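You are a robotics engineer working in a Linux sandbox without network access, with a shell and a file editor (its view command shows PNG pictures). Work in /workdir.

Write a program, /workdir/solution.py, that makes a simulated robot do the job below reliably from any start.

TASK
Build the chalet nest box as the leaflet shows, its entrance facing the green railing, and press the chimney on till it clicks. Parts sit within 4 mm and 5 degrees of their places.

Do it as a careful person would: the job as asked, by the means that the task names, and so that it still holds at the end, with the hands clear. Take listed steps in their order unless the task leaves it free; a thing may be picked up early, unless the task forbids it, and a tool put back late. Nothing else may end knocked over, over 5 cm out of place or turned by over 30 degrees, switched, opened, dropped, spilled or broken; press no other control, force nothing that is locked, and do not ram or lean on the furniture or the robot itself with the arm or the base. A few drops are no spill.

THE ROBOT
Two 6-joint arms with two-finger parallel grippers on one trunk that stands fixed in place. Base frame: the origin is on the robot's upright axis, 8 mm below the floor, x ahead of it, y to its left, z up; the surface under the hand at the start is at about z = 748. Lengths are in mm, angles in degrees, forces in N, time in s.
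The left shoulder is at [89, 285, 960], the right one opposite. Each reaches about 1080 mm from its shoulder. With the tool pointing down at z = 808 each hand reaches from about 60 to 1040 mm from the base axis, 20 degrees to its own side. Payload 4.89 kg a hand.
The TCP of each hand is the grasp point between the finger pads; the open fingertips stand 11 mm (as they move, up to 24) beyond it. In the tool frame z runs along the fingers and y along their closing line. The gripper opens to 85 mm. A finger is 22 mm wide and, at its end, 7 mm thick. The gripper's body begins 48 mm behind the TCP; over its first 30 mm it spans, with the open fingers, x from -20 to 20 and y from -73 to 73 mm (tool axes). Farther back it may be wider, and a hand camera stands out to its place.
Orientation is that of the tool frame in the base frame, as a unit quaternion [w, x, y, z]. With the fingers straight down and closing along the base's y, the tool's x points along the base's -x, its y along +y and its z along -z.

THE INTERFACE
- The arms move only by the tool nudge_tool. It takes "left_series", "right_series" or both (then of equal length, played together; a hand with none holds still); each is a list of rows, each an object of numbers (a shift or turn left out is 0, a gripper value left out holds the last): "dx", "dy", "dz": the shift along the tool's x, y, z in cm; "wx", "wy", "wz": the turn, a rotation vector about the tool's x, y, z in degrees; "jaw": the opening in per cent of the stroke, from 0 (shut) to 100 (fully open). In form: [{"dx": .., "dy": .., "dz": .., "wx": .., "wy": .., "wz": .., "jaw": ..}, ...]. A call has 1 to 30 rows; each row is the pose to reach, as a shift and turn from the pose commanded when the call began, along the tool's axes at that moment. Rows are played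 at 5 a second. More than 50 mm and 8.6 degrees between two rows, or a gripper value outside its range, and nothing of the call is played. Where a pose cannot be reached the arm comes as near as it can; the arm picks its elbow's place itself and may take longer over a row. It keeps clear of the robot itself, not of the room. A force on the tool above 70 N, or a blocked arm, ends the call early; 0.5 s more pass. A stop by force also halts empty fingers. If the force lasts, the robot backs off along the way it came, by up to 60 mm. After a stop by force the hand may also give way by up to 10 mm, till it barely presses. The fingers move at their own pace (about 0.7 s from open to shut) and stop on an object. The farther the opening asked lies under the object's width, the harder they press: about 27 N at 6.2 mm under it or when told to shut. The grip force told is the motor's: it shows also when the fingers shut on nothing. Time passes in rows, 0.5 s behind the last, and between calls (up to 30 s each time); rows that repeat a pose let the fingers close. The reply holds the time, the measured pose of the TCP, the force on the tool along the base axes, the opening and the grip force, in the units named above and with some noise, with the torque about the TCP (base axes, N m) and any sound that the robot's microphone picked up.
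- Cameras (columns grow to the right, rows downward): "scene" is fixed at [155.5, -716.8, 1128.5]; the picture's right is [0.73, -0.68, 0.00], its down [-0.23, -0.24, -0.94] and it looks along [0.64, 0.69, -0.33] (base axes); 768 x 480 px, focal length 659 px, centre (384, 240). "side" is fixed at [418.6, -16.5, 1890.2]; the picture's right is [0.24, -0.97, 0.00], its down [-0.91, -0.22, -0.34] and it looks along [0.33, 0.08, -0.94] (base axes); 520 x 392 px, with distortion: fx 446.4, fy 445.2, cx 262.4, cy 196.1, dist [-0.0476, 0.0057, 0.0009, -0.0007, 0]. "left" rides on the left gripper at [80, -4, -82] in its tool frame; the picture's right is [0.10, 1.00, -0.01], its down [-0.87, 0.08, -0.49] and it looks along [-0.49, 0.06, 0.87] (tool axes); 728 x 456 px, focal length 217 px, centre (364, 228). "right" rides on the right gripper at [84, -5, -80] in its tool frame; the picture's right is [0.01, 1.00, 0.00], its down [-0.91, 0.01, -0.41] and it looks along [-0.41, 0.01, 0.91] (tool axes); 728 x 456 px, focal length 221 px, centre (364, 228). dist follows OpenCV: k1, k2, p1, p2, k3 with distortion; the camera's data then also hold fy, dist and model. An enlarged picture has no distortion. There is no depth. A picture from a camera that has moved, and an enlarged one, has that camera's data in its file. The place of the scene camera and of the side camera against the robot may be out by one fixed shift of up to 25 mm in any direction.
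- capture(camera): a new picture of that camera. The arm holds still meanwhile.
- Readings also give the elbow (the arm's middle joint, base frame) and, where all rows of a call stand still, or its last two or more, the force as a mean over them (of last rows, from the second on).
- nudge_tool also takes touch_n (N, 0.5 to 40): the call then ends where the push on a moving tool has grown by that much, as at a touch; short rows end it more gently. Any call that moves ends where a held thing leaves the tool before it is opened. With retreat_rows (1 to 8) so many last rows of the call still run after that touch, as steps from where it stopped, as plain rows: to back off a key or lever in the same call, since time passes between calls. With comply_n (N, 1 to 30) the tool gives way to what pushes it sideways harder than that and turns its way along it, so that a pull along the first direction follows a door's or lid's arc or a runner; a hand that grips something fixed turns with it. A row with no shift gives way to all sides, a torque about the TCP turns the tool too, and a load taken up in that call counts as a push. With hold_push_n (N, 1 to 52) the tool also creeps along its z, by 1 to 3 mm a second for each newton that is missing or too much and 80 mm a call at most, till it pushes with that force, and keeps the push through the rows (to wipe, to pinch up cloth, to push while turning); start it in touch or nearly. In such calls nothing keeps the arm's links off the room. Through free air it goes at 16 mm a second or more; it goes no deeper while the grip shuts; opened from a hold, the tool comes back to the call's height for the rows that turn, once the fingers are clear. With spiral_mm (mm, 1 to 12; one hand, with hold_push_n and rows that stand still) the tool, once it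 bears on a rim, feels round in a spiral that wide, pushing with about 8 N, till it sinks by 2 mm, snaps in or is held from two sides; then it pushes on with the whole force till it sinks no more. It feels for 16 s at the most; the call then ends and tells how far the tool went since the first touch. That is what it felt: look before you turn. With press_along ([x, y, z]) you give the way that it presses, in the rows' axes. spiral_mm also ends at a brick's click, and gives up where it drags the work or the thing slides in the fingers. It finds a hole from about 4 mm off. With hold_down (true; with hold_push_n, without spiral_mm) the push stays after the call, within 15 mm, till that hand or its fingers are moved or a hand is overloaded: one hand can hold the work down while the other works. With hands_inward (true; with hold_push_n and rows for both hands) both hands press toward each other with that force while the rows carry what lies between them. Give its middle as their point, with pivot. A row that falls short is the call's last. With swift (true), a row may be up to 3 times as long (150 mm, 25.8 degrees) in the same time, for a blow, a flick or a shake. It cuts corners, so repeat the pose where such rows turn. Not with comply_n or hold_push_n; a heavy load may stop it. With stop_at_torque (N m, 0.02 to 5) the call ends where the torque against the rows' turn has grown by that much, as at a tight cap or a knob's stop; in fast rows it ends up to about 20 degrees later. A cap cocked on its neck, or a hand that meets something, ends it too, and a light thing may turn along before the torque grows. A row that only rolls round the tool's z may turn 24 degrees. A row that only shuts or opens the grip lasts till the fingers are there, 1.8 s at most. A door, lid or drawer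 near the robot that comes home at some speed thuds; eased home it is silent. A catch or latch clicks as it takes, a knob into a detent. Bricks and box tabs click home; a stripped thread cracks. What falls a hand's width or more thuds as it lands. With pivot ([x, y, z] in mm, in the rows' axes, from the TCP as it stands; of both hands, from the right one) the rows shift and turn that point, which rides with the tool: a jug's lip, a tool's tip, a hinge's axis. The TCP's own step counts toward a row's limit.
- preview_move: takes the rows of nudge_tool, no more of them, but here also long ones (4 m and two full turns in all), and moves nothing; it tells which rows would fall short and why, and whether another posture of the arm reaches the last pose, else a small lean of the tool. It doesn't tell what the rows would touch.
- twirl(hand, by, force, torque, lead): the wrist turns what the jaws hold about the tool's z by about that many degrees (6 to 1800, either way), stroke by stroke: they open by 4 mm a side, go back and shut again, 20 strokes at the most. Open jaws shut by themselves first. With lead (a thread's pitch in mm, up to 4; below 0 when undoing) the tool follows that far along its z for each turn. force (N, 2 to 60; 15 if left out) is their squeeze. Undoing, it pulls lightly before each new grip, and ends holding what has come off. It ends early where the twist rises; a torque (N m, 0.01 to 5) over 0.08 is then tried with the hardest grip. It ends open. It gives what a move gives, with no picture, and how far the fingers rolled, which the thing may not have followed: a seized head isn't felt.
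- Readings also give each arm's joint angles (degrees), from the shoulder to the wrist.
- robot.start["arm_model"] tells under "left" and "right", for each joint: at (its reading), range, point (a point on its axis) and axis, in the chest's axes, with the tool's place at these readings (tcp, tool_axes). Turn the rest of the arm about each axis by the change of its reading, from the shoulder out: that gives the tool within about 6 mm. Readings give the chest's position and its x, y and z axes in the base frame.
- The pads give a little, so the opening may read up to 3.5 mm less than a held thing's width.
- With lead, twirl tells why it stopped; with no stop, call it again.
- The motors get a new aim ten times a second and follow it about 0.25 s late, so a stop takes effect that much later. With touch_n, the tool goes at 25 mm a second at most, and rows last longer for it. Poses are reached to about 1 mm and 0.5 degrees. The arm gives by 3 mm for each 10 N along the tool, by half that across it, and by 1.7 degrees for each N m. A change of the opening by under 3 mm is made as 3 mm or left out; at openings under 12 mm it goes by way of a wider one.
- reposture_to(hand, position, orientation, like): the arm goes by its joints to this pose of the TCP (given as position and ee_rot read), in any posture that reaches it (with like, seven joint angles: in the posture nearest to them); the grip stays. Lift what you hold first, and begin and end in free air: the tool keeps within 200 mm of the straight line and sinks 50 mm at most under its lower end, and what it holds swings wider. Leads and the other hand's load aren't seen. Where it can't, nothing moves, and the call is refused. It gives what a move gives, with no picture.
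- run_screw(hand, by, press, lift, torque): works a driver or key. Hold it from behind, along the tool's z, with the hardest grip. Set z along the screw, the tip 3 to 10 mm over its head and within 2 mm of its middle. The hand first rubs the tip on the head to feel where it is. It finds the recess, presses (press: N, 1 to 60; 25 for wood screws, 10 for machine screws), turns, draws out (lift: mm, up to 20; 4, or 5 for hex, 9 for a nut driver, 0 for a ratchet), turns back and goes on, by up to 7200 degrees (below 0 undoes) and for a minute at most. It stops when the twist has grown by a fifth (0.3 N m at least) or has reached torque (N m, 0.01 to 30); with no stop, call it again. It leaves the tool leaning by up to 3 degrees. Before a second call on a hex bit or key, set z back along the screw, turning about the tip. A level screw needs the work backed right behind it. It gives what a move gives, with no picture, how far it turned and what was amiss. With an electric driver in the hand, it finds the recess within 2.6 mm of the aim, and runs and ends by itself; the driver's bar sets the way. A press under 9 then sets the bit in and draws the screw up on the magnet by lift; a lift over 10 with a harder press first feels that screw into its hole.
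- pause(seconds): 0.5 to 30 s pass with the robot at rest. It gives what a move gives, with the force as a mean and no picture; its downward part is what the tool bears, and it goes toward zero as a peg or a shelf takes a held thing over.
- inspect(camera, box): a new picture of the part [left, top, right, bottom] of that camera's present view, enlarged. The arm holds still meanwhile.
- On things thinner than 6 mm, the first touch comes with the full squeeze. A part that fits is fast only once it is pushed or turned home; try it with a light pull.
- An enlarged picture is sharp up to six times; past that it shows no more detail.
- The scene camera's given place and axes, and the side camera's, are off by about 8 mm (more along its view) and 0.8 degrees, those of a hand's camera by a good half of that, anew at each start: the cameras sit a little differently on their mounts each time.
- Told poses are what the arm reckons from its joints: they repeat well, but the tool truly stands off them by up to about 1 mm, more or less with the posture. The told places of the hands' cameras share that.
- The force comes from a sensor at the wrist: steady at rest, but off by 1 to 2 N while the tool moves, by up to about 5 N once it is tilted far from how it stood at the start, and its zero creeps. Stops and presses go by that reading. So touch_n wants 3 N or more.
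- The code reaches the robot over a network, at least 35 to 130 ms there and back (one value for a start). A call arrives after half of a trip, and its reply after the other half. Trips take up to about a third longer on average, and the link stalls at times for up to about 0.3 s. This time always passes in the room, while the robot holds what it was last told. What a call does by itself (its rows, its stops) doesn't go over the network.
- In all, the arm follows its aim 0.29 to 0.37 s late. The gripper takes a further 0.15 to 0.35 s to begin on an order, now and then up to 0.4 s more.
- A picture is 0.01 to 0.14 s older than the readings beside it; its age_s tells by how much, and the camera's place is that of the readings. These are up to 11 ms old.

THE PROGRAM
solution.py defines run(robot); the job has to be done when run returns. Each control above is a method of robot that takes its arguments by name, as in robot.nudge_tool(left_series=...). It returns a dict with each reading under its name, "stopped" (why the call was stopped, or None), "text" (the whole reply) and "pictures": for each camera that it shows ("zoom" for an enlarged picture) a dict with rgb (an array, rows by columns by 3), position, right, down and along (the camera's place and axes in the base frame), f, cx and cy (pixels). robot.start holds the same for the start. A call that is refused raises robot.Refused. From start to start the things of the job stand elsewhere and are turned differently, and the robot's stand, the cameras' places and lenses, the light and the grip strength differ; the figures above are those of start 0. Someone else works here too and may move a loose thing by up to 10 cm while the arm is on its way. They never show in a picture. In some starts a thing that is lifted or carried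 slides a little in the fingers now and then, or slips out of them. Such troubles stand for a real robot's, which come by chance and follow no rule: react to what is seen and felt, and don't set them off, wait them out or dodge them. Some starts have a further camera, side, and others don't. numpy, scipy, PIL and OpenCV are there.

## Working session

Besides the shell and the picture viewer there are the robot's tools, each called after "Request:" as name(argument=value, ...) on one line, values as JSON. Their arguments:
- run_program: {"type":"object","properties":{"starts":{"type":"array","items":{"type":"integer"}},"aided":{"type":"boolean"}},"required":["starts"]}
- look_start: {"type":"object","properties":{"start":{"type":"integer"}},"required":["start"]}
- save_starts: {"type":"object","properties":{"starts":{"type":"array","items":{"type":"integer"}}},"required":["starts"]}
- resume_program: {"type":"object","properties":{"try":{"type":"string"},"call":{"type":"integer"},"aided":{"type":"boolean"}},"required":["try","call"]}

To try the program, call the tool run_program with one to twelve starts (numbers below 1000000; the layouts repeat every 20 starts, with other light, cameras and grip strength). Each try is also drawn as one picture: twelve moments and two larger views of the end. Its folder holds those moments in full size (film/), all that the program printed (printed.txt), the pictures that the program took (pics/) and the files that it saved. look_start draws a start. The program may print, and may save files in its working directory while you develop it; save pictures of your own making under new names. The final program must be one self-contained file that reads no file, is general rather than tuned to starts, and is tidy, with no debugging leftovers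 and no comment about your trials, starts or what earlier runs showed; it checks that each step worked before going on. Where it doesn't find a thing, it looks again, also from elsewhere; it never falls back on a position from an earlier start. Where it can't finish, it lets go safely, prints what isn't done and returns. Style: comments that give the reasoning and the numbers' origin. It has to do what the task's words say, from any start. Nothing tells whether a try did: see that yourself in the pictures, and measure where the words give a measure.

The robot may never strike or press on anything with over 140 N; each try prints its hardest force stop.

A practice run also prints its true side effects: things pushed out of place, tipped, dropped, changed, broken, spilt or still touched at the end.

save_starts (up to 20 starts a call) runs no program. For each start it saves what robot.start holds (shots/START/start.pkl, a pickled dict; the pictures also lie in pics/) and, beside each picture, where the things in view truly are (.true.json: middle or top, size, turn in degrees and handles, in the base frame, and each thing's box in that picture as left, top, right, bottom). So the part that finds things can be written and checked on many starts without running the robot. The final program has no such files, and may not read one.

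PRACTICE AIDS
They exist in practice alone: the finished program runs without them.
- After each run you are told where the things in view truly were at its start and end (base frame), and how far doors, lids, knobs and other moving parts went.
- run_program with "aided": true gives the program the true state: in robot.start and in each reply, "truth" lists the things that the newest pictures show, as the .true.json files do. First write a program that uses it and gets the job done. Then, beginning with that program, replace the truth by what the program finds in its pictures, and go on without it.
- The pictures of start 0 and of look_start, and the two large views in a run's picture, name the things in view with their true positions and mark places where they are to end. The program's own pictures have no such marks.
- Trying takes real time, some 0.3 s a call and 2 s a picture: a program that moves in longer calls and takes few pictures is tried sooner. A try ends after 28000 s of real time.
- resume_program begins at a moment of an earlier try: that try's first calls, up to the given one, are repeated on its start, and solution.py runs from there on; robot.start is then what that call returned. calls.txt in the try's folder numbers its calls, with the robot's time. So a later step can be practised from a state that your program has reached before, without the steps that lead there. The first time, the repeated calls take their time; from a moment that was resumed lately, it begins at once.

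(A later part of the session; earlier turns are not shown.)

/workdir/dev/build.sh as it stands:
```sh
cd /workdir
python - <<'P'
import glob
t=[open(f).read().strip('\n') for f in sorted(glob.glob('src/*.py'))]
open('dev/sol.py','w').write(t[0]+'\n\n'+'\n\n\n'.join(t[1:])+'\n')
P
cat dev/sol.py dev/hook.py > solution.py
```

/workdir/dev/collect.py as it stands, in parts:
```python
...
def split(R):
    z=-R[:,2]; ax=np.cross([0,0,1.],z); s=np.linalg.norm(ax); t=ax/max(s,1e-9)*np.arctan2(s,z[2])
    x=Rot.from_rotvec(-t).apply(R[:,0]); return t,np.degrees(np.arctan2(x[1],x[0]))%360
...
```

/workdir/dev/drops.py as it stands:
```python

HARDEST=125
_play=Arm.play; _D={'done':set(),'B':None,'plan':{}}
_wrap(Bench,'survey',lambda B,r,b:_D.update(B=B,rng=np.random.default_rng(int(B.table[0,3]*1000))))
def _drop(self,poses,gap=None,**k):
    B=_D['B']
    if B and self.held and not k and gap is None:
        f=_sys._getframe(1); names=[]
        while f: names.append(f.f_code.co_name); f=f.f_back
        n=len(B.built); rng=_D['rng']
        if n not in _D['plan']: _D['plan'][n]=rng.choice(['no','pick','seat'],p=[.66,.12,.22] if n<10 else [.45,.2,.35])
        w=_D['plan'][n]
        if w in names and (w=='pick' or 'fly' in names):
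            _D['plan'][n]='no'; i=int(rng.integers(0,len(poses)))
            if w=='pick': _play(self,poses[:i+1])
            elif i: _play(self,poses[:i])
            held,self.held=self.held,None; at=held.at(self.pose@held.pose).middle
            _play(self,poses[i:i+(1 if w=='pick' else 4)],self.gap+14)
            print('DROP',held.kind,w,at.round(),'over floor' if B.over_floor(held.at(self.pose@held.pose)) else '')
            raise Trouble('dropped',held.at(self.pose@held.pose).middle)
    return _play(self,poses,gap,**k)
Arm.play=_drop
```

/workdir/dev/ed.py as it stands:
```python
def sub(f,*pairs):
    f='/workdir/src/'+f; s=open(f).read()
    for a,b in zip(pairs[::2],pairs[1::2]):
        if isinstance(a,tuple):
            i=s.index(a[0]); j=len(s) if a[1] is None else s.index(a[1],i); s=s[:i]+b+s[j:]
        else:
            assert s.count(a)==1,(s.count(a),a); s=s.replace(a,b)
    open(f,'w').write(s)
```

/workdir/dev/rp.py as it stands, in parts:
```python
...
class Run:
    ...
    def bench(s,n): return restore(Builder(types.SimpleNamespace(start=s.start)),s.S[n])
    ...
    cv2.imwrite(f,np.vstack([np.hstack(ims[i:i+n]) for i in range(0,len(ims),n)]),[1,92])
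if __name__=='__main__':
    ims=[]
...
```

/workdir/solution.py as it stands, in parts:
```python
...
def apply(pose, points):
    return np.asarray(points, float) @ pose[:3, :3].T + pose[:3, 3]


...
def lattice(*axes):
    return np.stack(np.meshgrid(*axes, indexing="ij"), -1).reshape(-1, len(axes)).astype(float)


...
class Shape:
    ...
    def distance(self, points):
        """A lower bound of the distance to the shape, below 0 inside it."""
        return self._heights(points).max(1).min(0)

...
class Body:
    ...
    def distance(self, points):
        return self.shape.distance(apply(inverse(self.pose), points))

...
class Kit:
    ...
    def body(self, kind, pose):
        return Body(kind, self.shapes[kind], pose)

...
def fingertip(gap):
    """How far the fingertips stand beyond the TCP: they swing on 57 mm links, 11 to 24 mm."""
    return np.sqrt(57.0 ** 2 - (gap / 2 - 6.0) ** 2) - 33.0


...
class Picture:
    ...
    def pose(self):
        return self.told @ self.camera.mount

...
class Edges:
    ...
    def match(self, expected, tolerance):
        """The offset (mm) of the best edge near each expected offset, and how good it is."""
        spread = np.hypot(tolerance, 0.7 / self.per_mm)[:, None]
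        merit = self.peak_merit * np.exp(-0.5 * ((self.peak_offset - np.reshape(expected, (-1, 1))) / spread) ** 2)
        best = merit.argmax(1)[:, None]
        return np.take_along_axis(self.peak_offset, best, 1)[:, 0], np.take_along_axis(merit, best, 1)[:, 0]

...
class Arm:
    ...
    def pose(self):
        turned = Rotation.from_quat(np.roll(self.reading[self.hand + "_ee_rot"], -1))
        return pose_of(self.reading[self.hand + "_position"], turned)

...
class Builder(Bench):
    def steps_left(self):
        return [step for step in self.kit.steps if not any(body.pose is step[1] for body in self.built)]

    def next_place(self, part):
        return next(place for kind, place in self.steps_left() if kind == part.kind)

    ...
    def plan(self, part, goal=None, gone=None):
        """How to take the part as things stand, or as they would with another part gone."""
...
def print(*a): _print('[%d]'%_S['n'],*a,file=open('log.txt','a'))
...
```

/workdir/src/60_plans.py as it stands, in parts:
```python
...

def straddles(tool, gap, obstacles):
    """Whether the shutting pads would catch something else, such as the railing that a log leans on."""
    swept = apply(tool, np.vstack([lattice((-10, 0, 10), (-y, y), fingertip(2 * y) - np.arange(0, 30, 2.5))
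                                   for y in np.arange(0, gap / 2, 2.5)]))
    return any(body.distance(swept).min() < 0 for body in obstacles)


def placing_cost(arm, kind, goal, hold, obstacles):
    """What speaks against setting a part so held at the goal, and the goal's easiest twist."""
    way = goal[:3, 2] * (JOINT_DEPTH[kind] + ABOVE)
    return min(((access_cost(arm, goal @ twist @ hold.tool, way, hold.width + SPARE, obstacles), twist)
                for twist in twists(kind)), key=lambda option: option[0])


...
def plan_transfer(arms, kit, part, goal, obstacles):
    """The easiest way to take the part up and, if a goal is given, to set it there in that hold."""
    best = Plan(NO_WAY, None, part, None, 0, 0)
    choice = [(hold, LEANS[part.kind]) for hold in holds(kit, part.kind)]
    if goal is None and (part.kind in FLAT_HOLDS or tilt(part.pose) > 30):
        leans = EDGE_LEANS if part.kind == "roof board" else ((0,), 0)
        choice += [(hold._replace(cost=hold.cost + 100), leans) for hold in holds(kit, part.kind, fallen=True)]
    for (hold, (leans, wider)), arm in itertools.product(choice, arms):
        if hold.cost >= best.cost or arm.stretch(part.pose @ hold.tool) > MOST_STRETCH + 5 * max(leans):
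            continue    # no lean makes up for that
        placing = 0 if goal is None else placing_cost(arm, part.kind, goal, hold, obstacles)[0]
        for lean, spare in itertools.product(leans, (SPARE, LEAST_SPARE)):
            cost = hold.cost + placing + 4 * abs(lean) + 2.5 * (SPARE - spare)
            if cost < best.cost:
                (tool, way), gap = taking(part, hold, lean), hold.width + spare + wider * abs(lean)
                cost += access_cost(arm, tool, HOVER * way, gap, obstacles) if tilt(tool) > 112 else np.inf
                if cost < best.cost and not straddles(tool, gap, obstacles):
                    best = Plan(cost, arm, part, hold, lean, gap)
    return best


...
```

Request:
resume_program(try="037_start205", call=240, aided=true)

```text
start 205: the program ran to its end; ended at 429 s after 24 calls; force stops 0; side effects: none; picture: runs/043_start205/film.png
truly, at the start (base frame, mm): nest box floor middle [768.0, 69.0, 764.0], turned -103.0 degrees; long log middle [630.0, -62.0, 758.0], turned -1.0 degrees; long log middle [751.0, 258.0, 758.0], turned 168.0 degrees; short log middle [665.0, 235.0, 758.0], turned -16.0 degrees; short log middle [819.0, 452.0, 758.0], turned -21.0 degrees; long log middle [933.0, 282.0, 758.0], turned -104.0 degrees; long log middle [616.0, -155.0, 758.0], turned 155.0 degrees; short log middle [709.0, 372.0, 758.0], turned 166.0 degrees; short log middle [987.0, 305.0, 758.0], turned -108.0 degrees; long log middle [723.0, 421.0, 758.0], turned -15.0 degrees; long log middle [669.0, -107.0, 758.0], turned -8.0 degrees; entrance gable middle [837.0, -204.0, 768.0], turned 68.0 degrees; plain gable middle [786.0, -144.0, 768.0], turned 62.0 degrees; ridge beam middle [526.0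, -203.0, 760.0], turned -39.0 degrees; roof board middle [800.0, 574.0, 748.0], turned 93.0 degrees; roof board middle [671.0, -409.0, 748.0], turned -12.0 degrees
truly, at the end (base frame, mm): nest box floor middle [766.0, 70.0, 764.0], turned -102.0 degrees; long log middle [630.0, -62.0, 758.0], turned -1.0 degrees; long log middle [795.0, 125.0, 786.0], turned 168.0 degrees; short log middle [710.0, 82.0, 851.0], turned -102.0 degrees; short log middle [854.0, 52.0, 807.0], turned -102.0 degrees; long log middle [795.0, 125.0, 829.0], turned 168.0 degrees; long log middle [770.0, 9.0, 829.0], turned 168.0 degrees; short log middle [710.0, 82.0, 807.0], turned 78.0 degrees; short log middle [1002.0, 289.0, 743.0], turned -112.0 degrees; long log middle [770.0, 9.0, 786.0], turned -12.0 degrees; long log middle [669.0, -107.0, 758.0], turned -8.0 degrees; entrance gable middle [837.0, -204.0, 768.0], turned 68.0 degrees; plain gable middle [786.0, -144.0, 768.0], turned 62.0 degrees; ridge beam middle [526.0, -203.0, 760.0], turned -39.0 degrees; roof board middle [800.0, 574.0, 748.0], turned 93.0 degrees; roof board middle [671.0, -409.0, 748.0], turned -12.0 degrees
```

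```bash
cd /workdir && cut -c1-220 runs/043*/log.txt | grep -v -E "sight True|confirm 0.[6-9]" | head -40; sh dev/build.sh; cat dev/t_far.py
```

```text
[240] PICK short log [681.1 118.2 786.5] left cost 228 pitch 24 lean -8 gap 38 [79.2  0.  55.6]
[248]   picked d [-0.2 -0.9 -0.5 -0.  -0.1  0.1] gap 15.2 sup 0.37
[251]   meas floor [ 1.7 -1.   0.2  0.9] held [ 0.4  1.   0.4  0.  -0.1 -0.1] sup 0.59 box 0.54
[254]   meas floor [0.3 0.1 0.3 0. ] held [-0.1  0.  -0.   0.  -0.  -0.1] sup 0.63 box 0.53
[257]   down [ 0.2 -0.9  0.4 -0.1  0.1  0.2] aim [0. 0. 0.] F [-0.7 -0.1  5.8] [False  True]
[260]   meas floor [-0.1 -0.2 -0.2 -0. ] held [ 0.1 -0.5 -0.1  0.   0.2 -0. ] sup 0.75 box 0.49
from rp import *
R=Run('020_10'); B=R.bench(max(R.S)); kit=Kit(1.05); lv=745
F=[[t for t in truth(n) if 'floor' in t['name']][0] for n in range(20)]
tab=Body('table',Shape([block((0,2000),(-2000,2000),(0,lv))],visible=False),np.eye(4))
for y in (0,80,160):
  for x in (700,750,790,830):
    row=[]
    for yaw in (-90,-85,-80,-75,-70,70,75,80,85):
        fl=kit.body('floor',shift(x,y,lv)@turn(z=180+yaw)@shift(-15)); worst=0
        for i in (13,14):
            obs=[tab,fl]+[kit.body(k,fl.pose@p) for k,p in kit.steps[10:i]]; best=999
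            for h in holds(kit,'roof board'):
                if h.cost<best: best=min(best,*(h.cost+placing_cost(a,'roof board',fl.pose@kit.steps[i][1],h,obs)[0] for a in B.arms))
            worst=max(worst,best)
        row.append('%4d'%worst)
    print(x,'%3d'%y,*row)
```

```bash
cd /workdir && cat > dev/t_plan.py <<'E'
from rp import *
import re,time
from multiprocessing import Pool
def one(a):
    R=Run(a); O=[]; T=0
    for l in open(a+'/log.txt'):
        m=re.match(r'\[(\d+)\] PICK (\D+) \[(.*?)\] (\w+) cost (\d+)',l)
        if not m: continue
        n=int(m[1]); B=R.bench(min(k for k in R.S if k>n)); c=np.array(m[3].split(),float); p=min(B.loose,key=lambda b:np.linalg.norm(b.middle-c)); c0=int(m[5])
        goal=B.floor.pose@B.next_place(p) if c0<1000 and p.kind==B.steps_left()[0][0] else None
        t=time.process_time(); c1=B.plan(p,goal).cost; T=max(T,time.process_time()-t)
        if abs(c1-c0%1000)>8: O.append((n,p.kind,c0,round(c1)))
    return a[5:],'%.1f'%T,O
if __name__=='__main__':
    D=[x for a in sys.argv[1:] for x in sorted(glob.glob('runs/'+(a.replace('_','_start') if '_' in a else a+'_*')))]
    with Pool(2) as P:
        for r in P.imap(one,D): print(*r,flush=True)
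E
python dev/t_plan.py 026 037; sh dev/build.sh; cat dev/drops.py >> solution.py
```

```text
026_start106 0.7 [(302, 'entrance gable', 1135, 145), (319, 'entrance gable', 1139, 148), (336, 'entrance gable', 1136, 146), (352, 'entrance gable', 1134, 144), (367, 'entrance gable', 1134, 144), (381, 'entrance gable', 1133, 143)]
026_start110 0.4 []
026_start114 0.3 []
026_start141 0.2 []
026_start146 0.7 []
026_start153 0.2 []
026_start155 0.7 [(310, 'entrance gable', 1139, 154), (329, 'entrance gable', 1143, 177)]
026_start158 0.5 []
026_start169 0.4 []
026_start17 0.2 [(400, 'roof board', 101, 112), (422, 'roof board', 77, 88)]
026_start171 0.4 []
026_start172 3.8 []
037_start200 1.0 [(483, 'plain gable', 1168, 134)]
037_start202 3.4 [(566, 'plain gable', 1135, 145), (583, 'plain gable', 1158, 167)]
037_start203 0.8 []
037_start205 7.5 [(240, 'short log', 129, 228), (261, 'short log', 134, 203), (281, 'short log', 131, 203), (301, 'short log', 122, 202), (320, 'short log', 133, 203), (340, 'short log', 131, 203), (361, 'short log', 131, 203), (381, 'short log', 122, 202), (400, 'short log', 132, 203)]
037_start207 0.9 []
037_start211 1.2 []
037_start216 3.4 []
037_start219 8.1 [(443, 'entrance gable', 1133, 143)]
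```

```bash
cd /workdir && python - <<'E'
import sys; sys.path.insert(0,'dev')
from ed import sub
sub('60_plans.py','not straddles(tool, gap, obstacles)','not straddles(tool, gap, hold.width, obstacles)',
('def straddles(','def placing_cost'),'''def straddles(tool, gap, width, obstacles):
    """Whether the shutting pads would catch something else, such as the railing that a log leans on."""
    swept = np.vstack([lattice((-10, 0, 10), (-y, y), fingertip(max(2 * y, width)) - np.arange(0, 30, 2.5))
                       for y in np.arange(0, gap / 2, 2.5)])
    return any(body.distance(apply(tool, swept)).min() < 0 for body in obstacles)


''')
E
sh dev/build.sh; python dev/t_plan.py 026_106 026_155 026_17 037_202; sed -n '/\[285\]/,/\[400\]/p' runs/026_start106/log.txt | cut -c1-170 | head -5;  awk -F'[][]' '$2>280 && $2<400' runs/026_start106/log.txt | grep -v "sight True" | cut -c1-170; sed -n '/^def holds(/,/^def on_foot/p' runs/026_start106/solution.py | head -3
```

```text
026_start106 0.7 []
026_start155 0.7 []
026_start17 0.2 [(400, 'roof board', 101, 112), (422, 'roof board', 77, 88)]
037_start202 3.5 []
[282]   down [-0.3  0.1 -0.1 -0.1  0.1  0.1] aim [0. 0. 0.] F [-1.1 -0.7  8.5] [ True  True]
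[287]   confirm 0.80 [ 0.5 -0.2  0.  -0.2  0.1  0.1] box 0.61 
[287] PICK entrance gable [ 744.5 -111.2  779.2] right cost 23 pitch -0 lean 0 gap 27 [ 0.  -0.  57.4]
[294] the entrance gable slipped out of the fingers; going on from there
[302] stock: missing [] new [('entrance gable', array([ 780., -117.,  755.]), array([-0., -1.,  0.]), '0.54')] gone []
[302] PICK entrance gable [ 780.4 -117.1  755.3] right cost 1135 pitch -0 lean 0 gap 76 [  0.  -13.9  32.1]
[309]   picked d [-0.2  0.2 -0.4  0.   0.2 -0. ] gap 64.7 sup 0.31
[309] HAND_OVER
[310] the entrance gable slipped out of the fingers; going on from there
[319] stock: missing [] new [('entrance gable', array([721.,  -3., 754.]), array([ 0., -1.,  0.]), '0.60')] gone []
[319] PICK entrance gable [721.   -3.4 754.3] left cost 1139 pitch -0 lean 0 gap 76 [ -0.  -13.9  32.1]
[327]   picked d [ 0.1 -0.3 -0.3 -0.  -0.2  0. ] gap 64.7 sup 0.32
[327] HAND_OVER
[328] the entrance gable slipped out of the fingers; going on from there
[336] stock: missing [] new [('entrance gable', array([712.,  66., 755.]), array([ 0., -1.,  0.]), '0.57')] gone []
[336] PICK entrance gable [711.6  65.9 754.6] left cost 1136 pitch -0 lean 0 gap 76 [ -0.  -13.9  32.1]
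[343]   picked d [-0.4 -0.  -0.4  0.  -0.   0. ] gap 64.7 sup 0.32
[343] HAND_OVER
[344] the entrance gable slipped out of the fingers; going on from there
[352] stock: missing [] new [('entrance gable', array([693., 136., 755.]), array([ 0., -1.,  0.]), '0.59')] gone []
[352] PICK entrance gable [692.9 136.1 754.5] left cost 1134 pitch -0 lean 0 gap 76 [ -0.  -13.9  32.1]
[359] the entrance gable slipped out of the fingers; going on from there
[367] stock: missing [] new [('entrance gable', array([696., 139., 754.]), array([ 0., -1.,  0.]), '0.58')] gone []
[367] PICK entrance gable [696.1 139.2 754.3] left cost 1134 pitch -0 lean 0 gap 76 [ -0.  -13.9  32.1]
[371]   sight False 0.00 0.00 0.00
[373] the entrance gable was not to be had where it had been; going on from there
[381] stock: missing [] new [('entrance gable', array([745., 169., 754.]), array([-0.,  1.,  0.]), '0.60')] gone []
[381] PICK entrance gable [745.5 169.4 754.5] left cost 1133 pitch 0 lean 0 gap 76 [ 0.  13.9 32.1]
[388]   picked d [ 0.1  0.2 -0.4 -0.   0.1  0. ] gap 64.7 sup 0.32
[388] HAND_OVER
[397] SET_ASIDE
def holds(kit, kind, flat=False):
    """All holds on a part that stands, or that lies flat; the plainest come first."""
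    if flat and kind == "chimney":    # on its side or on its cap, it is taken by its shaft
```

```bash
cd /workdir && cat > dev/slips.py <<'E'
import glob,re,collections
C=collections.defaultdict(lambda:[0,0])
for f in sorted(glob.glob('runs/0[1-9]*/log.txt')):
    L=open(f).read().split('\n')
    if not any('survey' in l for l in L): continue
    seq=[]
    for l in L:
        m=re.match(r'\[(\d+)\] PICK (\D+) \[(.*?)\] (\w+) cost (\d+).* gap (\d+)',l)
        if m: cur=[m[2],int(m[5])>1000,'',int(m[1])]; seq.append(cur)
        elif 'slipped' in l: cur[2]='S%d'%(int(l[1:l.index(']')])-cur[3])
        elif 'DROP' in l or 'not to be had' in l: cur[2]='-'
    seq=[s for s in seq if s[2]!='-']; sl=any(s[2] for s in seq)
    print(f[5:-8],' '.join((s[0][0].upper()+'f' if s[1] else s[0][0])+(':'+s[2] if s[2] else '') for s in seq))
    for s in seq: c=C[(sl,s[1])]; c[0]+=1; c[1]+=bool(s[2])
print(dict(C))
E
python dev/slips.py
```

```text
012_start0 
012_start3 
012_start4 
012_start8 
013_start0 l l s s l l s s l l e p r r
014_start0 l l s s l l s s l l e p r r r c
014_start3 l:S7 l l s s s:S7 s
018_start10 l l s s l l s s l l e p r r
018_start11 l l s s l l s s l l:S8 l e p r r r
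018_start14 l l:S9 l l s s l l s s l Lf e p r Rf r r:S7 r c
018_start2 l l s s l l s:S7 s s l l e p r r r:S9 r c
018_start3 l l s s l l s s l l e p r r:S7 r r c c
018_start4 l l s s l l:S7 l s s l l e p:S7 Pf p r r
018_start6 l l s s s s s s s s s s s s s s s s l l s s l l e p r r r c
018_start8 l l s s l l s s l l e p r r
020_start1 l l s s l l s s l l e p r r r c
020_start10 l l l s s l l s s l l e p r r Rf r r r r r r r r r r
020_start12 l l s s l l s s l l e p r r r c
020_start13 l l s s l l s s l l e p r r r c
020_start5 l l s s l l s s l l e p r r r c
020_start7 l l s s l l s s l l e p r r r c
020_start8 l l s s l l s s l l e p r r r c
020_start9 l l s s l l s s l l e p r r r c
021_start15 l l s s l l s s Lf Lf l e p Rf
021_start16 l l s s l l s Sf l l e p r r r c
021_start17 l l s s l l s s:S32 Sf l
021_start18 l l s s l l:S8 l s s l l e p
021_start19 l Lf Sf s l l s s:S8 s:S8 s l l Ef e p r r:S8 r r c
021_start24 l l s s Lf Lf Sf Sf Lf Lf e p r r
021_start30 c l l s s l l s Sf Lf Lf e p Rf r Rf r c
021_start31 l Lf s s l l s
026_start106 l l s s l l s s l:S8 l Lf e:S7 Ef:S8 Ef:S9 Ef:S8 Ef:S7 Ef e p r r r c
026_start110 l l s s l l s s l l e p r r r c
026_start114 l l s s l l s s l l e p r Rf r r c
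026_start141 l l s s l l s s l l e p r r r c
026_start146 l l s s l l s s l l e p r r r c
026_start153 l l s s l l s s l l e p r r r c
026_start155 l l:S8 l s s l l s s l l e:S8 Ef:S9 Ef e p r r r c
026_start158 l l s s l l s s l l e p r r r c
026_start169 l l s s l l s s l l e p:S9 Pf p r r r c
026_start17 l l s s l l s s l l e:S8 e p r r r:S10 r c
026_start171 l l s:S9 s s l l s Sf l l e p r r r:S9 r:S42 r
026_start172 l l s s l:S8 l l s s l:S8 Lf Lf e p r r r c
037_start200 Lf l s s Lf l s s Lf Lf e Pf p r r r r c
037_start202 l l s s l l Sf:S7 Sf e Sf Lf:S8 Lf:S7 Lf Lf e:S9 Ef e Pf p Rf r r c
037_start203 l l s s l l s Sf l l e p Rf r r Rf c
037_start205 l l s Sf l l
037_start207 l l s s l l s:S8 Sf Sf Sf l Lf e p r r r c
037_start211 l l s s l l s s l Lf Ef e p r r Rf r c
037_start216 l Lf s Sf l l s s l Lf Ef e Pf p Rf r r c
037_start219 Lf l s s l l s Sf l Lf Ef e p Rf r r c
{(False, False): [445, 0], (True, False): [262, 29], (True, True): [33, 8], (False, True): [41, 0]}
```

```bash
cd /workdir && sh dev/build.sh; cat dev/drops.py >> solution.py
```

```text
(no output)
```

Request:
run_program(starts=[221,224,226,228,229,232,233,234], aided=true)

```text
start 221: the program ran to its end; ended at 1183 s after 675 calls; force stops 0; side effects: none; picture: runs/044_start221/film.png
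truly, at the start (base frame, mm): nest box floor middle [614.0, 29.0, 759.0], turned -87.0 degrees; long log middle [513.0, -148.0, 753.0], turned 175.0 degrees; long log middle [537.0, 208.0, 753.0], turned 165.0 degrees; short log middle [606.0, -110.0, 753.0], turned -8.0 degrees; short log middle [760.0, 79.0, 753.0], turned -85.0 degrees; long log middle [777.0, -168.0, 753.0], turned 90.0 degrees; long log middle [567.0, -262.0, 753.0], turned 0.0 degrees; short log middle [563.0, -206.0, 753.0], turned 1.0 degrees; short log middle [563.0, 274.0, 753.0], turned -2.0 degrees; long log middle [765.0, 378.0, 753.0], turned 24.0 degrees; long log middle [516.0, 402.0, 753.0], turned -3.0 degrees; entrance gable middle [705.0, -157.0, 763.0], turned -99.0 degrees; plain gable middle [501.0, 340.0, 763.0], turned -176.0 degrees; ridge beam middle [803.0, 320.0, 756.0], turned 6.0 degrees; roof board middle [611.0, 550.0, 744.0], turned 122.0 degrees; roof board middle [486.0, -413.0, 744.0], turned 10.0 degrees
truly, at the end (base frame, mm): nest box floor middle [614.0, 29.0, 759.0], turned -87.0 degrees; long log middle [631.0, -26.0, 819.0], turned -177.0 degrees; long log middle [631.0, -26.0, 858.0], turned -177.0 degrees; short log middle [562.0, 26.0, 799.0], turned 92.0 degrees; short log middle [696.0, 31.0, 838.0], turned 92.0 degrees; long log middle [627.0, 83.0, 858.0], turned 3.0 degrees; long log middle [632.0, -25.0, 779.0], turned 3.0 degrees; short log middle [561.0, 25.0, 838.0], turned 92.0 degrees; short log middle [697.0, 32.0, 799.0], turned -88.0 degrees; long log middle [627.0, 83.0, 779.0], turned 3.0 degrees; long log middle [627.0, 83.0, 819.0], turned 3.0 degrees; entrance gable middle [562.0, 25.0, 888.0], turned -87.0 degrees; plain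 gable middle [697.0, 31.0, 888.0], turned 93.0 degrees; ridge beam middle [629.0, 28.0, 926.0], turned 3.0 degrees; roof board middle [626.0, 93.0, 891.0], turned 93.0 degrees; roof board middle [632.0, -36.0, 891.0], turned -87.0 degrees

start 224: the program ran to its end; ended at 1183 s after 745 calls; force stops 0; side effects: none; picture: runs/044_start224/film.png
truly, at the start (base frame, mm): nest box floor middle [594.0, 20.0, 763.0], turned 170.0 degrees; long log middle [721.0, -211.0, 756.0], turned -83.0 degrees; long log middle [845.0, 201.0, 756.0], turned 85.0 degrees; short log middle [768.0, -84.0, 756.0], turned -25.0 degrees; short log middle [623.0, 177.0, 756.0], turned -16.0 degrees; long log middle [637.0, 251.0, 756.0], turned -13.0 degrees; long log middle [697.0, 291.0, 756.0], turned -16.0 degrees; short log middle [596.0, -159.0, 756.0], turned -2.0 degrees; short log middle [800.0, -436.0, 756.0], turned -27.0 degrees; long log middle [663.0, 374.0, 756.0], turned -18.0 degrees; long log middle [809.0, 431.0, 756.0], turned -1.0 degrees; entrance gable middle [773.0, -194.0, 767.0], turned -94.0 degrees; plain gable middle [479.0, -268.0, 767.0], turned -27.0 degrees; ridge beam middle [809.0, 261.0, 759.0], turned -101.0 degrees; roof board middle [558.0, 488.0, 747.0], turned -83.0 degrees; roof board middle [582.0, -430.0, 747.0], turned -54.0 degrees
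truly, at the end (base frame, mm): nest box floor middle [594.0, 20.0, 763.0], turned 170.0 degrees; long log middle [647.0, -5.0, 865.0], turned -100.0 degrees; long log middle [536.0, 15.0, 865.0], turned 80.0 degrees; short log middle [604.0, 74.0, 845.0], turned -10.0 degrees; short log middle [579.0, -64.0, 845.0], turned 170.0 degrees; long log middle [648.0, -5.0, 824.0], turned -100.0 degrees; long log middle [536.0, 15.0, 824.0], turned -100.0 degrees; short log middle [580.0, -64.0, 804.0], turned -10.0 degrees; short log middle [604.0, 73.0, 804.0], turned -10.0 degrees; long log middle [647.0, -6.0, 783.0], turned -100.0 degrees; long log middle [536.0, 15.0, 783.0], turned -100.0 degrees; entrance gable middle [604.0, 74.0, 896.0], turned 170.0 degrees; plain gable middle [580.0, -64.0, 896.0], turned -10.0 degrees; ridge beam middle [592.0, 5.0, 936.0], turned -100.0 degrees; roof board middle [526.0, 17.0, 899.0], turned 170.0 degrees; roof board middle [658.0, -6.0, 899.0], turned -10.0 degrees

start 226: the program ran to its end; ended at 1116 s after 693 calls; force stops 0; side effects: none; picture: runs/044_start226/film.png
truly, at the start (base frame, mm): nest box floor middle [502.0, -48.0, 775.0], turned -89.0 degrees; long log middle [769.0, 11.0, 768.0], turned 179.0 degrees; long log middle [747.0, 113.0, 768.0], turned -4.0 degrees; short log middle [592.0, 266.0, 768.0], turned -16.0 degrees; short log middle [614.0, 208.0, 768.0], turned -8.0 degrees; long log middle [842.0, -544.0, 768.0], turned 157.0 degrees; long log middle [729.0, -331.0, 768.0], turned -103.0 degrees; short log middle [482.0, -194.0, 768.0], turned -9.0 degrees; short log middle [666.0, 154.0, 768.0], turned 4.0 degrees; long log middle [587.0, -309.0, 768.0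], turned 177.0 degrees; long log middle [684.0, 277.0, 768.0], turned -13.0 degrees; entrance gable middle [744.0, -111.0, 779.0], turned -116.0 degrees; plain gable middle [786.0, -325.0, 779.0], turned -95.0 degrees; ridge beam middle [901.0, 239.0, 771.0], turned 101.0 degrees; roof board middle [646.0, 437.0, 759.0], turned -44.0 degrees; roof board middle [572.0, -500.0, 759.0], turned 1.0 degrees
truly, at the end (base frame, mm): nest box floor middle [502.0, -48.0, 775.0], turned -89.0 degrees; long log middle [519.0, -107.0, 840.0], turned -179.0 degrees; long log middle [518.0, 11.0, 840.0], turned 1.0 degrees; short log middle [592.0, -48.0, 861.0], turned -89.0 degrees; short log middle [591.0, -47.0, 818.0], turned -89.0 degrees; long log middle [517.0, 12.0, 796.0], turned -179.0 degrees; long log middle [518.0, 11.0, 883.0], turned 1.0 degrees; short log middle [445.0, -49.0, 818.0], turned 91.0 degrees; short log middle [445.0, -50.0, 861.0], turned 91.0 degrees; long log middle [519.0, -107.0, 796.0], turned -179.0 degrees; long log middle [519.0, -108.0, 883.0], turned 1.0 degrees; entrance gable middle [445.0, -49.0, 915.0], turned -89.0 degrees; plain gable middle [592.0, -47.0, 915.0], turned -89.0 degrees; ridge beam middle [518.0, -48.0, 957.0], turned -179.0 degrees; roof board middle [520.0, -118.0, 918.0], turned -89.0 degrees; roof board middle [517.0, 22.0, 918.0], turned 91.0 degrees

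start 228: the program ran to its end; ended at 1140 s after 670 calls; force stops 0; side effects: none; picture: runs/044_start228/film.png
truly, at the start (base frame, mm): nest box floor middle [817.0, 158.0, 774.0], turned -157.0 degrees; long log middle [556.0, 339.0, 768.0], turned 9.0 degrees; long log middle [678.0, 248.0, 768.0], turned 21.0 degrees; short log middle [773.0, -29.0, 768.0], turned 1.0 degrees; short log middle [903.0, -61.0, 768.0], turned 101.0 degrees; long log middle [749.0, -71.0, 768.0], turned 9.0 degrees; long log middle [721.0, 345.0, 768.0], turned -146.0 degrees; short log middle [956.0, -98.0, 768.0], turned 99.0 degrees; short log middle [863.0, 549.0, 768.0], turned -163.0 degrees; long log middle [610.0, 64.0, 768.0], turned 119.0 degrees; long log middle [1065.0, -267.0, 768.0], turned 70.0 degrees; entrance gable middle [818.0, 410.0, 777.0], turned -67.0 degrees; plain gable middle [575.0, 437.0, 777.0], turned -152.0 degrees; ridge beam middle [732.0, -141.0, 770.0], turned -165.0 degrees; roof board middle [585.0, 605.0, 759.0], turned 102.0 degrees; roof board middle [842.0, -223.0, 759.0], turned 95.0 degrees
truly, at the end (base frame, mm): nest box floor middle [817.0, 158.0, 774.0], turned -157.0 degrees; long log middle [871.0, 166.0, 832.0], turned 114.0 degrees; long log middle [870.0, 167.0, 871.0], turned -66.0 degrees; short log middle [849.0, 85.0, 812.0], turned 23.0 degrees; short log middle [795.0, 206.0, 851.0], turned 24.0 degrees; long log middle [871.0, 167.0, 793.0], turned -66.0 degrees; long log middle [773.0, 124.0, 871.0], turned 114.0 degrees; short log middle [848.0, 85.0, 851.0], turned -156.0 degrees; short log middle [796.0, 205.0, 812.0], turned -156.0 degrees; long log middle [773.0, 124.0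, 793.0], turned 114.0 degrees; long log middle [773.0, 124.0, 832.0], turned 114.0 degrees; entrance gable middle [795.0, 205.0, 900.0], turned 24.0 degrees; plain gable middle [848.0, 85.0, 900.0], turned 24.0 degrees; ridge beam middle [821.0, 145.0, 937.0], turned 114.0 degrees; roof board middle [763.0, 119.0, 903.0], turned -156.0 degrees; roof board middle [880.0, 171.0, 903.0], turned 24.0 degrees

start 229: the program ran to its end; ended at 901 s after 565 calls; force stops 0; side effects: none; picture: runs/044_start229/film.png
truly, at the start (base frame, mm): nest box floor middle [804.0, 100.0, 769.0], turned -65.0 degrees; long log middle [621.0, 205.0, 763.0], turned -131.0 degrees; long log middle [784.0, 347.0, 763.0], turned 89.0 degrees; short log middle [605.0, -3.0, 763.0], turned -10.0 degrees; short log middle [552.0, 288.0, 763.0], turned 26.0 degrees; long log middle [666.0, -80.0, 763.0], turned 2.0 degrees; long log middle [729.0, 405.0, 763.0], turned 95.0 degrees; short log middle [687.0, -161.0, 763.0], turned 5.0 degrees; short log middle [583.0, 454.0, 763.0], turned -172.0 degrees; long log middle [593.0, 356.0, 763.0], turned 19.0 degrees; long log middle [978.0, -127.0, 763.0], turned -61.0 degrees; entrance gable middle [806.0, -151.0, 773.0], turned -61.0 degrees; plain gable middle [678.0, -218.0, 773.0], turned -162.0 degrees; ridge beam middle [846.0, 354.0, 766.0], turned 87.0 degrees; roof board middle [759.0, 615.0, 755.0], turned -125.0 degrees; roof board middle [710.0, -376.0, 755.0], turned -45.0 degrees
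truly, at the end (base frame, mm): nest box floor middle [804.0, 100.0, 769.0], turned -65.0 degrees; long log middle [795.0, 152.0, 825.0], turned -155.0 degrees; long log middle [838.0, 58.0, 825.0], turned 25.0 degrees; short log middle [759.0, 78.0, 844.0], turned -65.0 degrees; short log middle [875.0, 132.0, 806.0], turned -65.0 degrees; long log middle [839.0, 58.0, 863.0], turned 25.0 degrees; long log middle [838.0, 58.0, 788.0], turned 25.0 degrees; short log middle [875.0, 131.0, 844.0], turned -65.0 degrees; short log middle [759.0, 79.0, 806.0], turned 115.0 degrees; long log middle [795.0, 152.0, 788.0], turned 25.0 degrees; long log middle [795.0, 152.0, 863.0], turned 25.0 degrees; entrance gable middle [759.0, 78.0, 891.0], turned -65.0 degrees; plain gable middle [875.0, 132.0, 891.0], turned 115.0 degrees; ridge beam middle [817.0, 105.0, 927.0], turned 25.0 degrees; roof board middle [791.0, 160.0, 894.0], turned 115.0 degrees; roof board middle [843.0, 49.0, 894.0], turned -65.0 degrees

start 232: the program ran to its end; ended at 1246 s after 730 calls; force stops 0; side effects: none; picture: runs/044_start232/film.png
truly, at the start (base frame, mm): nest box floor middle [617.0, 7.0, 760.0], turned -59.0 degrees; long log middle [633.0, 199.0, 754.0], turned 4.0 degrees; long log middle [856.0, -141.0, 754.0], turned 92.0 degrees; short log middle [610.0, 281.0, 754.0], turned 1.0 degrees; short log middle [952.0, -265.0, 754.0], turned 106.0 degrees; long log middle [721.0, -175.0, 754.0], turned -139.0 degrees; long log middle [568.0, 344.0, 754.0], turned 3.0 degrees; short log middle [842.0, 30.0, 754.0], turned -57.0 degrees; short log middle [826.0, 438.0, 754.0], turned 123.0 degrees; long log middle [898.0, -184.0, 754.0], turned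 87.0 degrees; long log middle [820.0, 230.0, 754.0], turned -96.0 degrees; entrance gable middle [660.0, 244.0, 764.0], turned -173.0 degrees; plain gable middle [615.0, 395.0, 764.0], turned -172.0 degrees; ridge beam middle [729.0, -249.0, 756.0], turned -168.0 degrees; roof board middle [559.0, 533.0, 745.0], turned -25.0 degrees; roof board middle [805.0, -418.0, 745.0], turned -124.0 degrees
truly, at the end (base frame, mm): nest box floor middle [617.0, 7.0, 760.0], turned -59.0 degrees; long log middle [602.0, 61.0, 859.0], turned -149.0 degrees; long log middle [659.0, -32.0, 819.0], turned 31.0 degrees; short log middle [573.0, -21.0, 839.0], turned -59.0 degrees; short log middle [688.0, 49.0, 839.0], turned 121.0 degrees; long log middle [658.0, -32.0, 780.0], turned -149.0 degrees; long log middle [602.0, 61.0, 819.0], turned 31.0 degrees; short log middle [688.0, 49.0, 799.0], turned -59.0 degrees; short log middle [572.0, -20.0, 799.0], turned 121.0 degrees; long log middle [658.0, -33.0, 859.0], turned 31.0 degrees; long log middle [602.0, 61.0, 780.0], turned -149.0 degrees; entrance gable middle [572.0, -21.0, 889.0], turned 121.0 degrees; plain gable middle [688.0, 49.0, 889.0], turned 121.0 degrees; ridge beam middle [630.0, 14.0, 927.0], turned -149.0 degrees; roof board middle [596.0, 70.0, 892.0], turned 121.0 degrees; roof board middle [664.0, -41.0, 892.0], turned -59.0 degrees

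start 233: the program ran to its end; ended at 972 s after 587 calls; force stops 0; side effects: none; picture: runs/044_start233/film.png
truly, at the start (base frame, mm): nest box floor middle [615.0, 64.0, 760.0], turned -88.0 degrees; long log middle [584.0, 209.0, 754.0], turned 177.0 degrees; long log middle [528.0, 388.0, 754.0], turned -176.0 degrees; short log middle [485.0, 283.0, 754.0], turned -2.0 degrees; short log middle [610.0, -122.0, 754.0], turned 10.0 degrees; long log middle [554.0, 312.0, 754.0], turned -5.0 degrees; long log middle [565.0, -308.0, 754.0], turned 99.0 degrees; short log middle [623.0, -167.0, 754.0], turned -2.0 degrees; short log middle [616.0, -67.0, 754.0], turned 5.0 degrees; long log middle [795.0, -95.0, 754.0], turned -84.0 degrees; long log middle [548.0, 483.0, 754.0], turned -4.0 degrees; entrance gable middle [728.0, -138.0, 764.0], turned -84.0 degrees; plain gable middle [578.0, 437.0, 764.0], turned -6.0 degrees; ridge beam middle [704.0, 370.0, 756.0], turned -109.0 degrees; roof board middle [659.0, 614.0, 745.0], turned 120.0 degrees; roof board middle [698.0, -393.0, 745.0], turned -12.0 degrees
truly, at the end (base frame, mm): nest box floor middle [615.0, 64.0, 760.0], turned -88.0 degrees; long log middle [628.0, 119.0, 780.0], turned -178.0 degrees; long log middle [628.0, 119.0, 819.0], turned -178.0 degrees; short log middle [562.0, 62.0, 839.0], turned -88.0 degrees; short log middle [697.0, 67.0, 799.0], turned 92.0 degrees; long log middle [628.0, 119.0, 859.0], turned 2.0 degrees; long log middle [631.0, 10.0, 780.0], turned -178.0 degrees; short log middle [562.0, 62.0, 799.0], turned 92.0 degrees; short log middle [697.0, 66.0, 839.0], turned -88.0 degrees; long log middle [631.0, 9.0, 819.0],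 turned -178.0 degrees; long log middle [632.0, 9.0, 859.0], turned 2.0 degrees; entrance gable middle [563.0, 62.0, 889.0], turned -88.0 degrees; plain gable middle [698.0, 66.0, 889.0], turned 92.0 degrees; ridge beam middle [630.0, 64.0, 927.0], turned 2.0 degrees; roof board middle [628.0, 129.0, 892.0], turned 92.0 degrees; roof board middle [631.0, -1.0, 892.0], turned -88.0 degrees

start 234: the program ran to its end; ended at 1635 s after 902 calls; force stops 0; side effects: nb chimney on the floor; picture: runs/044_start234/film.png
truly, at the start (base frame, mm): nest box floor middle [765.0, -1.0, 772.0], turned -172.0 degrees; long log middle [577.0, 178.0, 766.0], turned -167.0 degrees; long log middle [605.0, 67.0, 766.0], turned -75.0 degrees; short log middle [930.0, -337.0, 766.0], turned 30.0 degrees; short log middle [709.0, -216.0, 766.0], turned 19.0 degrees; long log middle [689.0, -174.0, 766.0], turned -169.0 degrees; long log middle [666.0, 279.0, 766.0], turned 0.0 degrees; short log middle [674.0, -515.0, 766.0], turned -28.0 degrees; short log middle [612.0, 231.0, 766.0], turned 7.0 degrees; long log middle [887.0, -222.0, 766.0], turned 94.0 degrees; long log middle [436.0, 362.0, 766.0], turned 17.0 degrees; entrance gable middle [817.0, -209.0, 776.0], turned -100.0 degrees; plain gable middle [650.0, 321.0, 776.0], turned -173.0 degrees; ridge beam middle [904.0, 353.0, 769.0], turned -168.0 degrees; roof board middle [796.0, 486.0, 758.0], turned 111.0 degrees; roof board middle [660.0, -381.0, 758.0], turned -89.0 degrees
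truly, at the end (base frame, mm): nest box floor middle [765.0, 0.0, 772.0], turned -172.0 degrees; long log middle [713.0, -23.0, 870.0], turned 98.0 degrees; long log middle [820.0, -7.0, 831.0], turned -82.0 degrees; short log middle [776.0, -81.0, 811.0], turned 8.0 degrees; short log middle [776.0, -81.0, 850.0], turned 9.0 degrees; long log middle [820.0, -7.0, 792.0], turned -82.0 degrees; long log middle [820.0, -7.0, 870.0], turned 98.0 degrees; short log middle [757.0, 51.0, 811.0], turned 8.0 degrees; short log middle [757.0, 51.0, 850.0], turned 9.0 degrees; long log middle [713.0, -23.0, 831.0], turned 98.0 degrees; long log middle [713.0, -23.0, 792.0], turned -82.0 degrees; entrance gable middle [758.0, 51.0, 899.0], turned 8.0 degrees; plain gable middle [775.0, -81.0, 899.0], turned -172.0 degrees; ridge beam middle [766.0, -15.0, 937.0], turned 98.0 degrees; roof board middle [703.0, -23.0, 902.0], turned -172.0 degrees; roof board middle [830.0, -7.0, 902.0], turned 8.0 degrees
```

```bash
cd /workdir; N=999 python dev/sm.py 044 | grep -v -E "PICK|DROP|thud|stock: missing \[\]|NOT BUILT|HAND_OVER|SET_ASIDE" | cut -c1-200
```

```text
== 044_start221 scale 0.99 min sight 0.71 meas 0.67 box 0.45 conf 0.07 downs 17 maxcost 1262 snap BUILT
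   [183] the long log slipped out of the fingers
   [254] GET_AT short log [779.6 85.6 739.8]
   [261] the short log had to be pushed free
   [272] GET_AT short log [779.9 39.8 739.8]
   [278] the short log had to be pushed free
   [288] GET_AT short log [778.5 79.7 739.9]
   [295] the short log had to be pushed free
   [307] GET_AT short log [776.2 32.8 739.9]
   [314] the short log had to be pushed free
   [324] GET_AT short log [778.2 71.9 740. ]
   [330] the short log had to be pushed free
   [450] the long log slipped out of the fingers
   [541] ridge beam rim 7
== 044_start224 scale 1.026 min sight 0.71 meas 0.65 box 0.46 conf 0.00 downs 20 maxcost 1121 snap BUILT
   [267] the short log slipped out of the fingers
   [343] the long log slipped out of the fingers
   [362] the long log slipped out of the fingers
   [568] the ridge beam slipped out of the fingers
   [604]  rim 9 8
   [655] the roof board slipped out of the fingers
== 044_start226 scale 1.077 min sight 0.66 meas 0.47 box 0.38 conf 0.01 downs 18 maxcost 1242 snap BUILT
   [415] ridge beam rim 8
   [532] GET_AT roof board [554.3 226.5 759.5]
   [538] the roof board had to be pushed free
   [546] GET_AT roof board [546.6 142.2 759.3]
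   [552] the roof board had to be pushed free
   [629] stock: missing [chimney] new [] gone []
== 044_start228 scale 0.969 min sight 0.43 meas 0.46 box 0.40 conf 0.00 downs 17 maxcost 1232 snap BUILT
   [220] the short log slipped out of the fingers
   [310] the long log slipped out of the fingers
   [489] ridge beam rim 4
   [583] GET_AT chimney [1080.5 -123.5 763.2]
   [589] the chimney had to be pushed free
   [606] the chimney slipped out of the fingers
== 044_start229 scale 0.94 min sight 0.58 meas 0.63 box 0.55 conf 0.11 downs 16 maxcost 1134 snap BUILT
   [491] GET_AT chimney [983.2 -190.9 759.7]
   [497] the chimney had to be pushed free
   [505] GET_AT chimney [977.5 -193.8 759.4]
   [513] the chimney had to be pushed free
== 044_start232 scale 0.992 min sight 0.60 meas 0.57 box 0.52 conf 0.01 downs 16 maxcost 1153  
   [510]  rim 9
   [615] GET_AT chimney [1085.9 -177.8 752.7]
   [621] the chimney had to be pushed free
   [631] GET_AT chimney [1092.5 -179.3 752.3]
   [637] the chimney had to be pushed free
   [647] GET_AT chimney [1097. -180.4 752.9]
   [653] the chimney had to be pushed free
   [661] GET_AT chimney [1101.8 -182.2 752.3]
   [667] the chimney had to be pushed free
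   [676] GET_AT chimney [1106.2 -183.2 751.6]
   [682] the chimney had to be pushed free
   [691] GET_AT chimney [1110. -179.3 752.1]
   [691] no hand can get at the chimney
   [701] GET_AT chimney [1110.3 -179.1 752.1]
   [701] no hand can get at the chimney
   [710] GET_AT chimney [1110.3 -178.8 752.1]
   [710] no hand can get at the chimney
   [721] GET_AT chimney [1110.1 -178.9 752.1]
   [721] no hand can get at the chimney
   [729] Not finished: no try has led further. Still to do: chimney.
== 044_start233 scale 0.993 min sight 0.68 meas 0.64 box 0.54 conf 0.03 downs 16 maxcost 1154 snap BUILT
   [264] GET_AT long log [604.9 183. 742.1]
   [270] the long log had to be pushed free
   [374] GET_AT plain gable [733. 295.9 741.9]
   [412] the plain gable slipped out of the fingers
   [413] !! [stopped in row 3 right hand: the held thing left the tool; the commanded pose is now the measured one]
   [413] stopped in row 3 right hand: the held thing left the tool; the commanded pose is now the measured one
== 044_start234 scale 0.977 min sight 0.63 meas 0.61 box 0.47 conf 0.01 downs 15 maxcost 1328  
   [590] stock: missing [chimney] new [] gone []
   [610] no chimney is to be seen
   [624] stock: missing [chimney] new [] gone []
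   [644] no chimney is to be seen
   [658] stock: missing [chimney] new [] gone []
   [678] no chimney is to be seen
   [692] stock: missing [chimney] new [] gone []
   [712] no chimney is to be seen
   [726] stock: missing [chimney] new [] gone []
   [747] no chimney is to be seen
   [761] stock: missing [chimney] new [] gone []
   [782] no chimney is to be seen
   [796] stock: missing [chimney] new [] gone []
   [816] no chimney is to be seen
   [830] stock: missing [chimney] new [] gone []
   [850] no chimney is to be seen
   [864] stock: missing [chimney] new [] gone []
   [884] no chimney is to be seen
   [898] stock: missing [chimney] new [] gone []
   [901] Not finished: no try has led further. Still to do: chimney.
```

```bash
cd /workdir && ls && wc -l src/*.py && cat dev/build.sh && cat exp/one.py && cat dev/resume.py
```

```text
dev
exp
pics
runs
shots
solution.py
src
start0
v
     8 src/00_head.py
   258 src/10_geometry.py
   128 src/20_kit.py
   270 src/30_vision.py
   409 src/40_search.py
   127 src/45_fallen.py
   184 src/50_arms.py
   288 src/60_plans.py
   227 src/70_bench.py
   469 src/80_job.py
  2368 total
cd /workdir
python - <<'P'
import glob
t=[open(f).read().strip('\n') for f in sorted(glob.glob('src/*.py'))]
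open('dev/sol.py','w').write(t[0]+'\n\n'+'\n\n\n'.join(t[1:])+'\n')
P
cat dev/sol.py dev/hook.py > solution.py
def go(B):
    while B.steps_left()[0][0] in B.missing(): B.built.append(B.kit.body(*B.steps_left()[0]))
    n=len(B.built); B.survey=lambda:None; adv=B.advance; k=[0]
    def advance(*a):
        k[0]+=1
        if len(B.built)>n or k[0]>5: raise SystemExit
        adv(*a)
    B.advance=advance
    try: B.build()
    except SystemExit: pass
# python dev/resume.py 008_3 83 exp/foo.py  -> solution.py that restores the state at that picture call and runs foo's go(B)
import os; os.system('sh /workdir/dev/build.sh')
from rp import *
import base64,inspect,zlib
R=Run(sys.argv[1]); n=int(sys.argv[2])
st={k:v for k,v in R.start.items() if k!='pictures'}
st['pictures']={c:dict(raw(f'{R.d}/pics/000_{c}.png')) for c in ('left','right','scene')}
for p in st['pictures'].values(): p['rgb']=p['rgb']*0
blob=base64.b64encode(zlib.compress(pickle.dumps((st,R.S[n]))))
open('solution.py','a').write(f'''
import base64,zlib
{inspect.getsource(restore)}
{open(sys.argv[3]).read()}
def run(robot):
    st,s=_pk.loads(zlib.decompress(base64.b64decode({blob!r})))
    r=_R(robot); r.start=st; _S['n']={n}
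    go(restore(Builder(r),s))
''')
```

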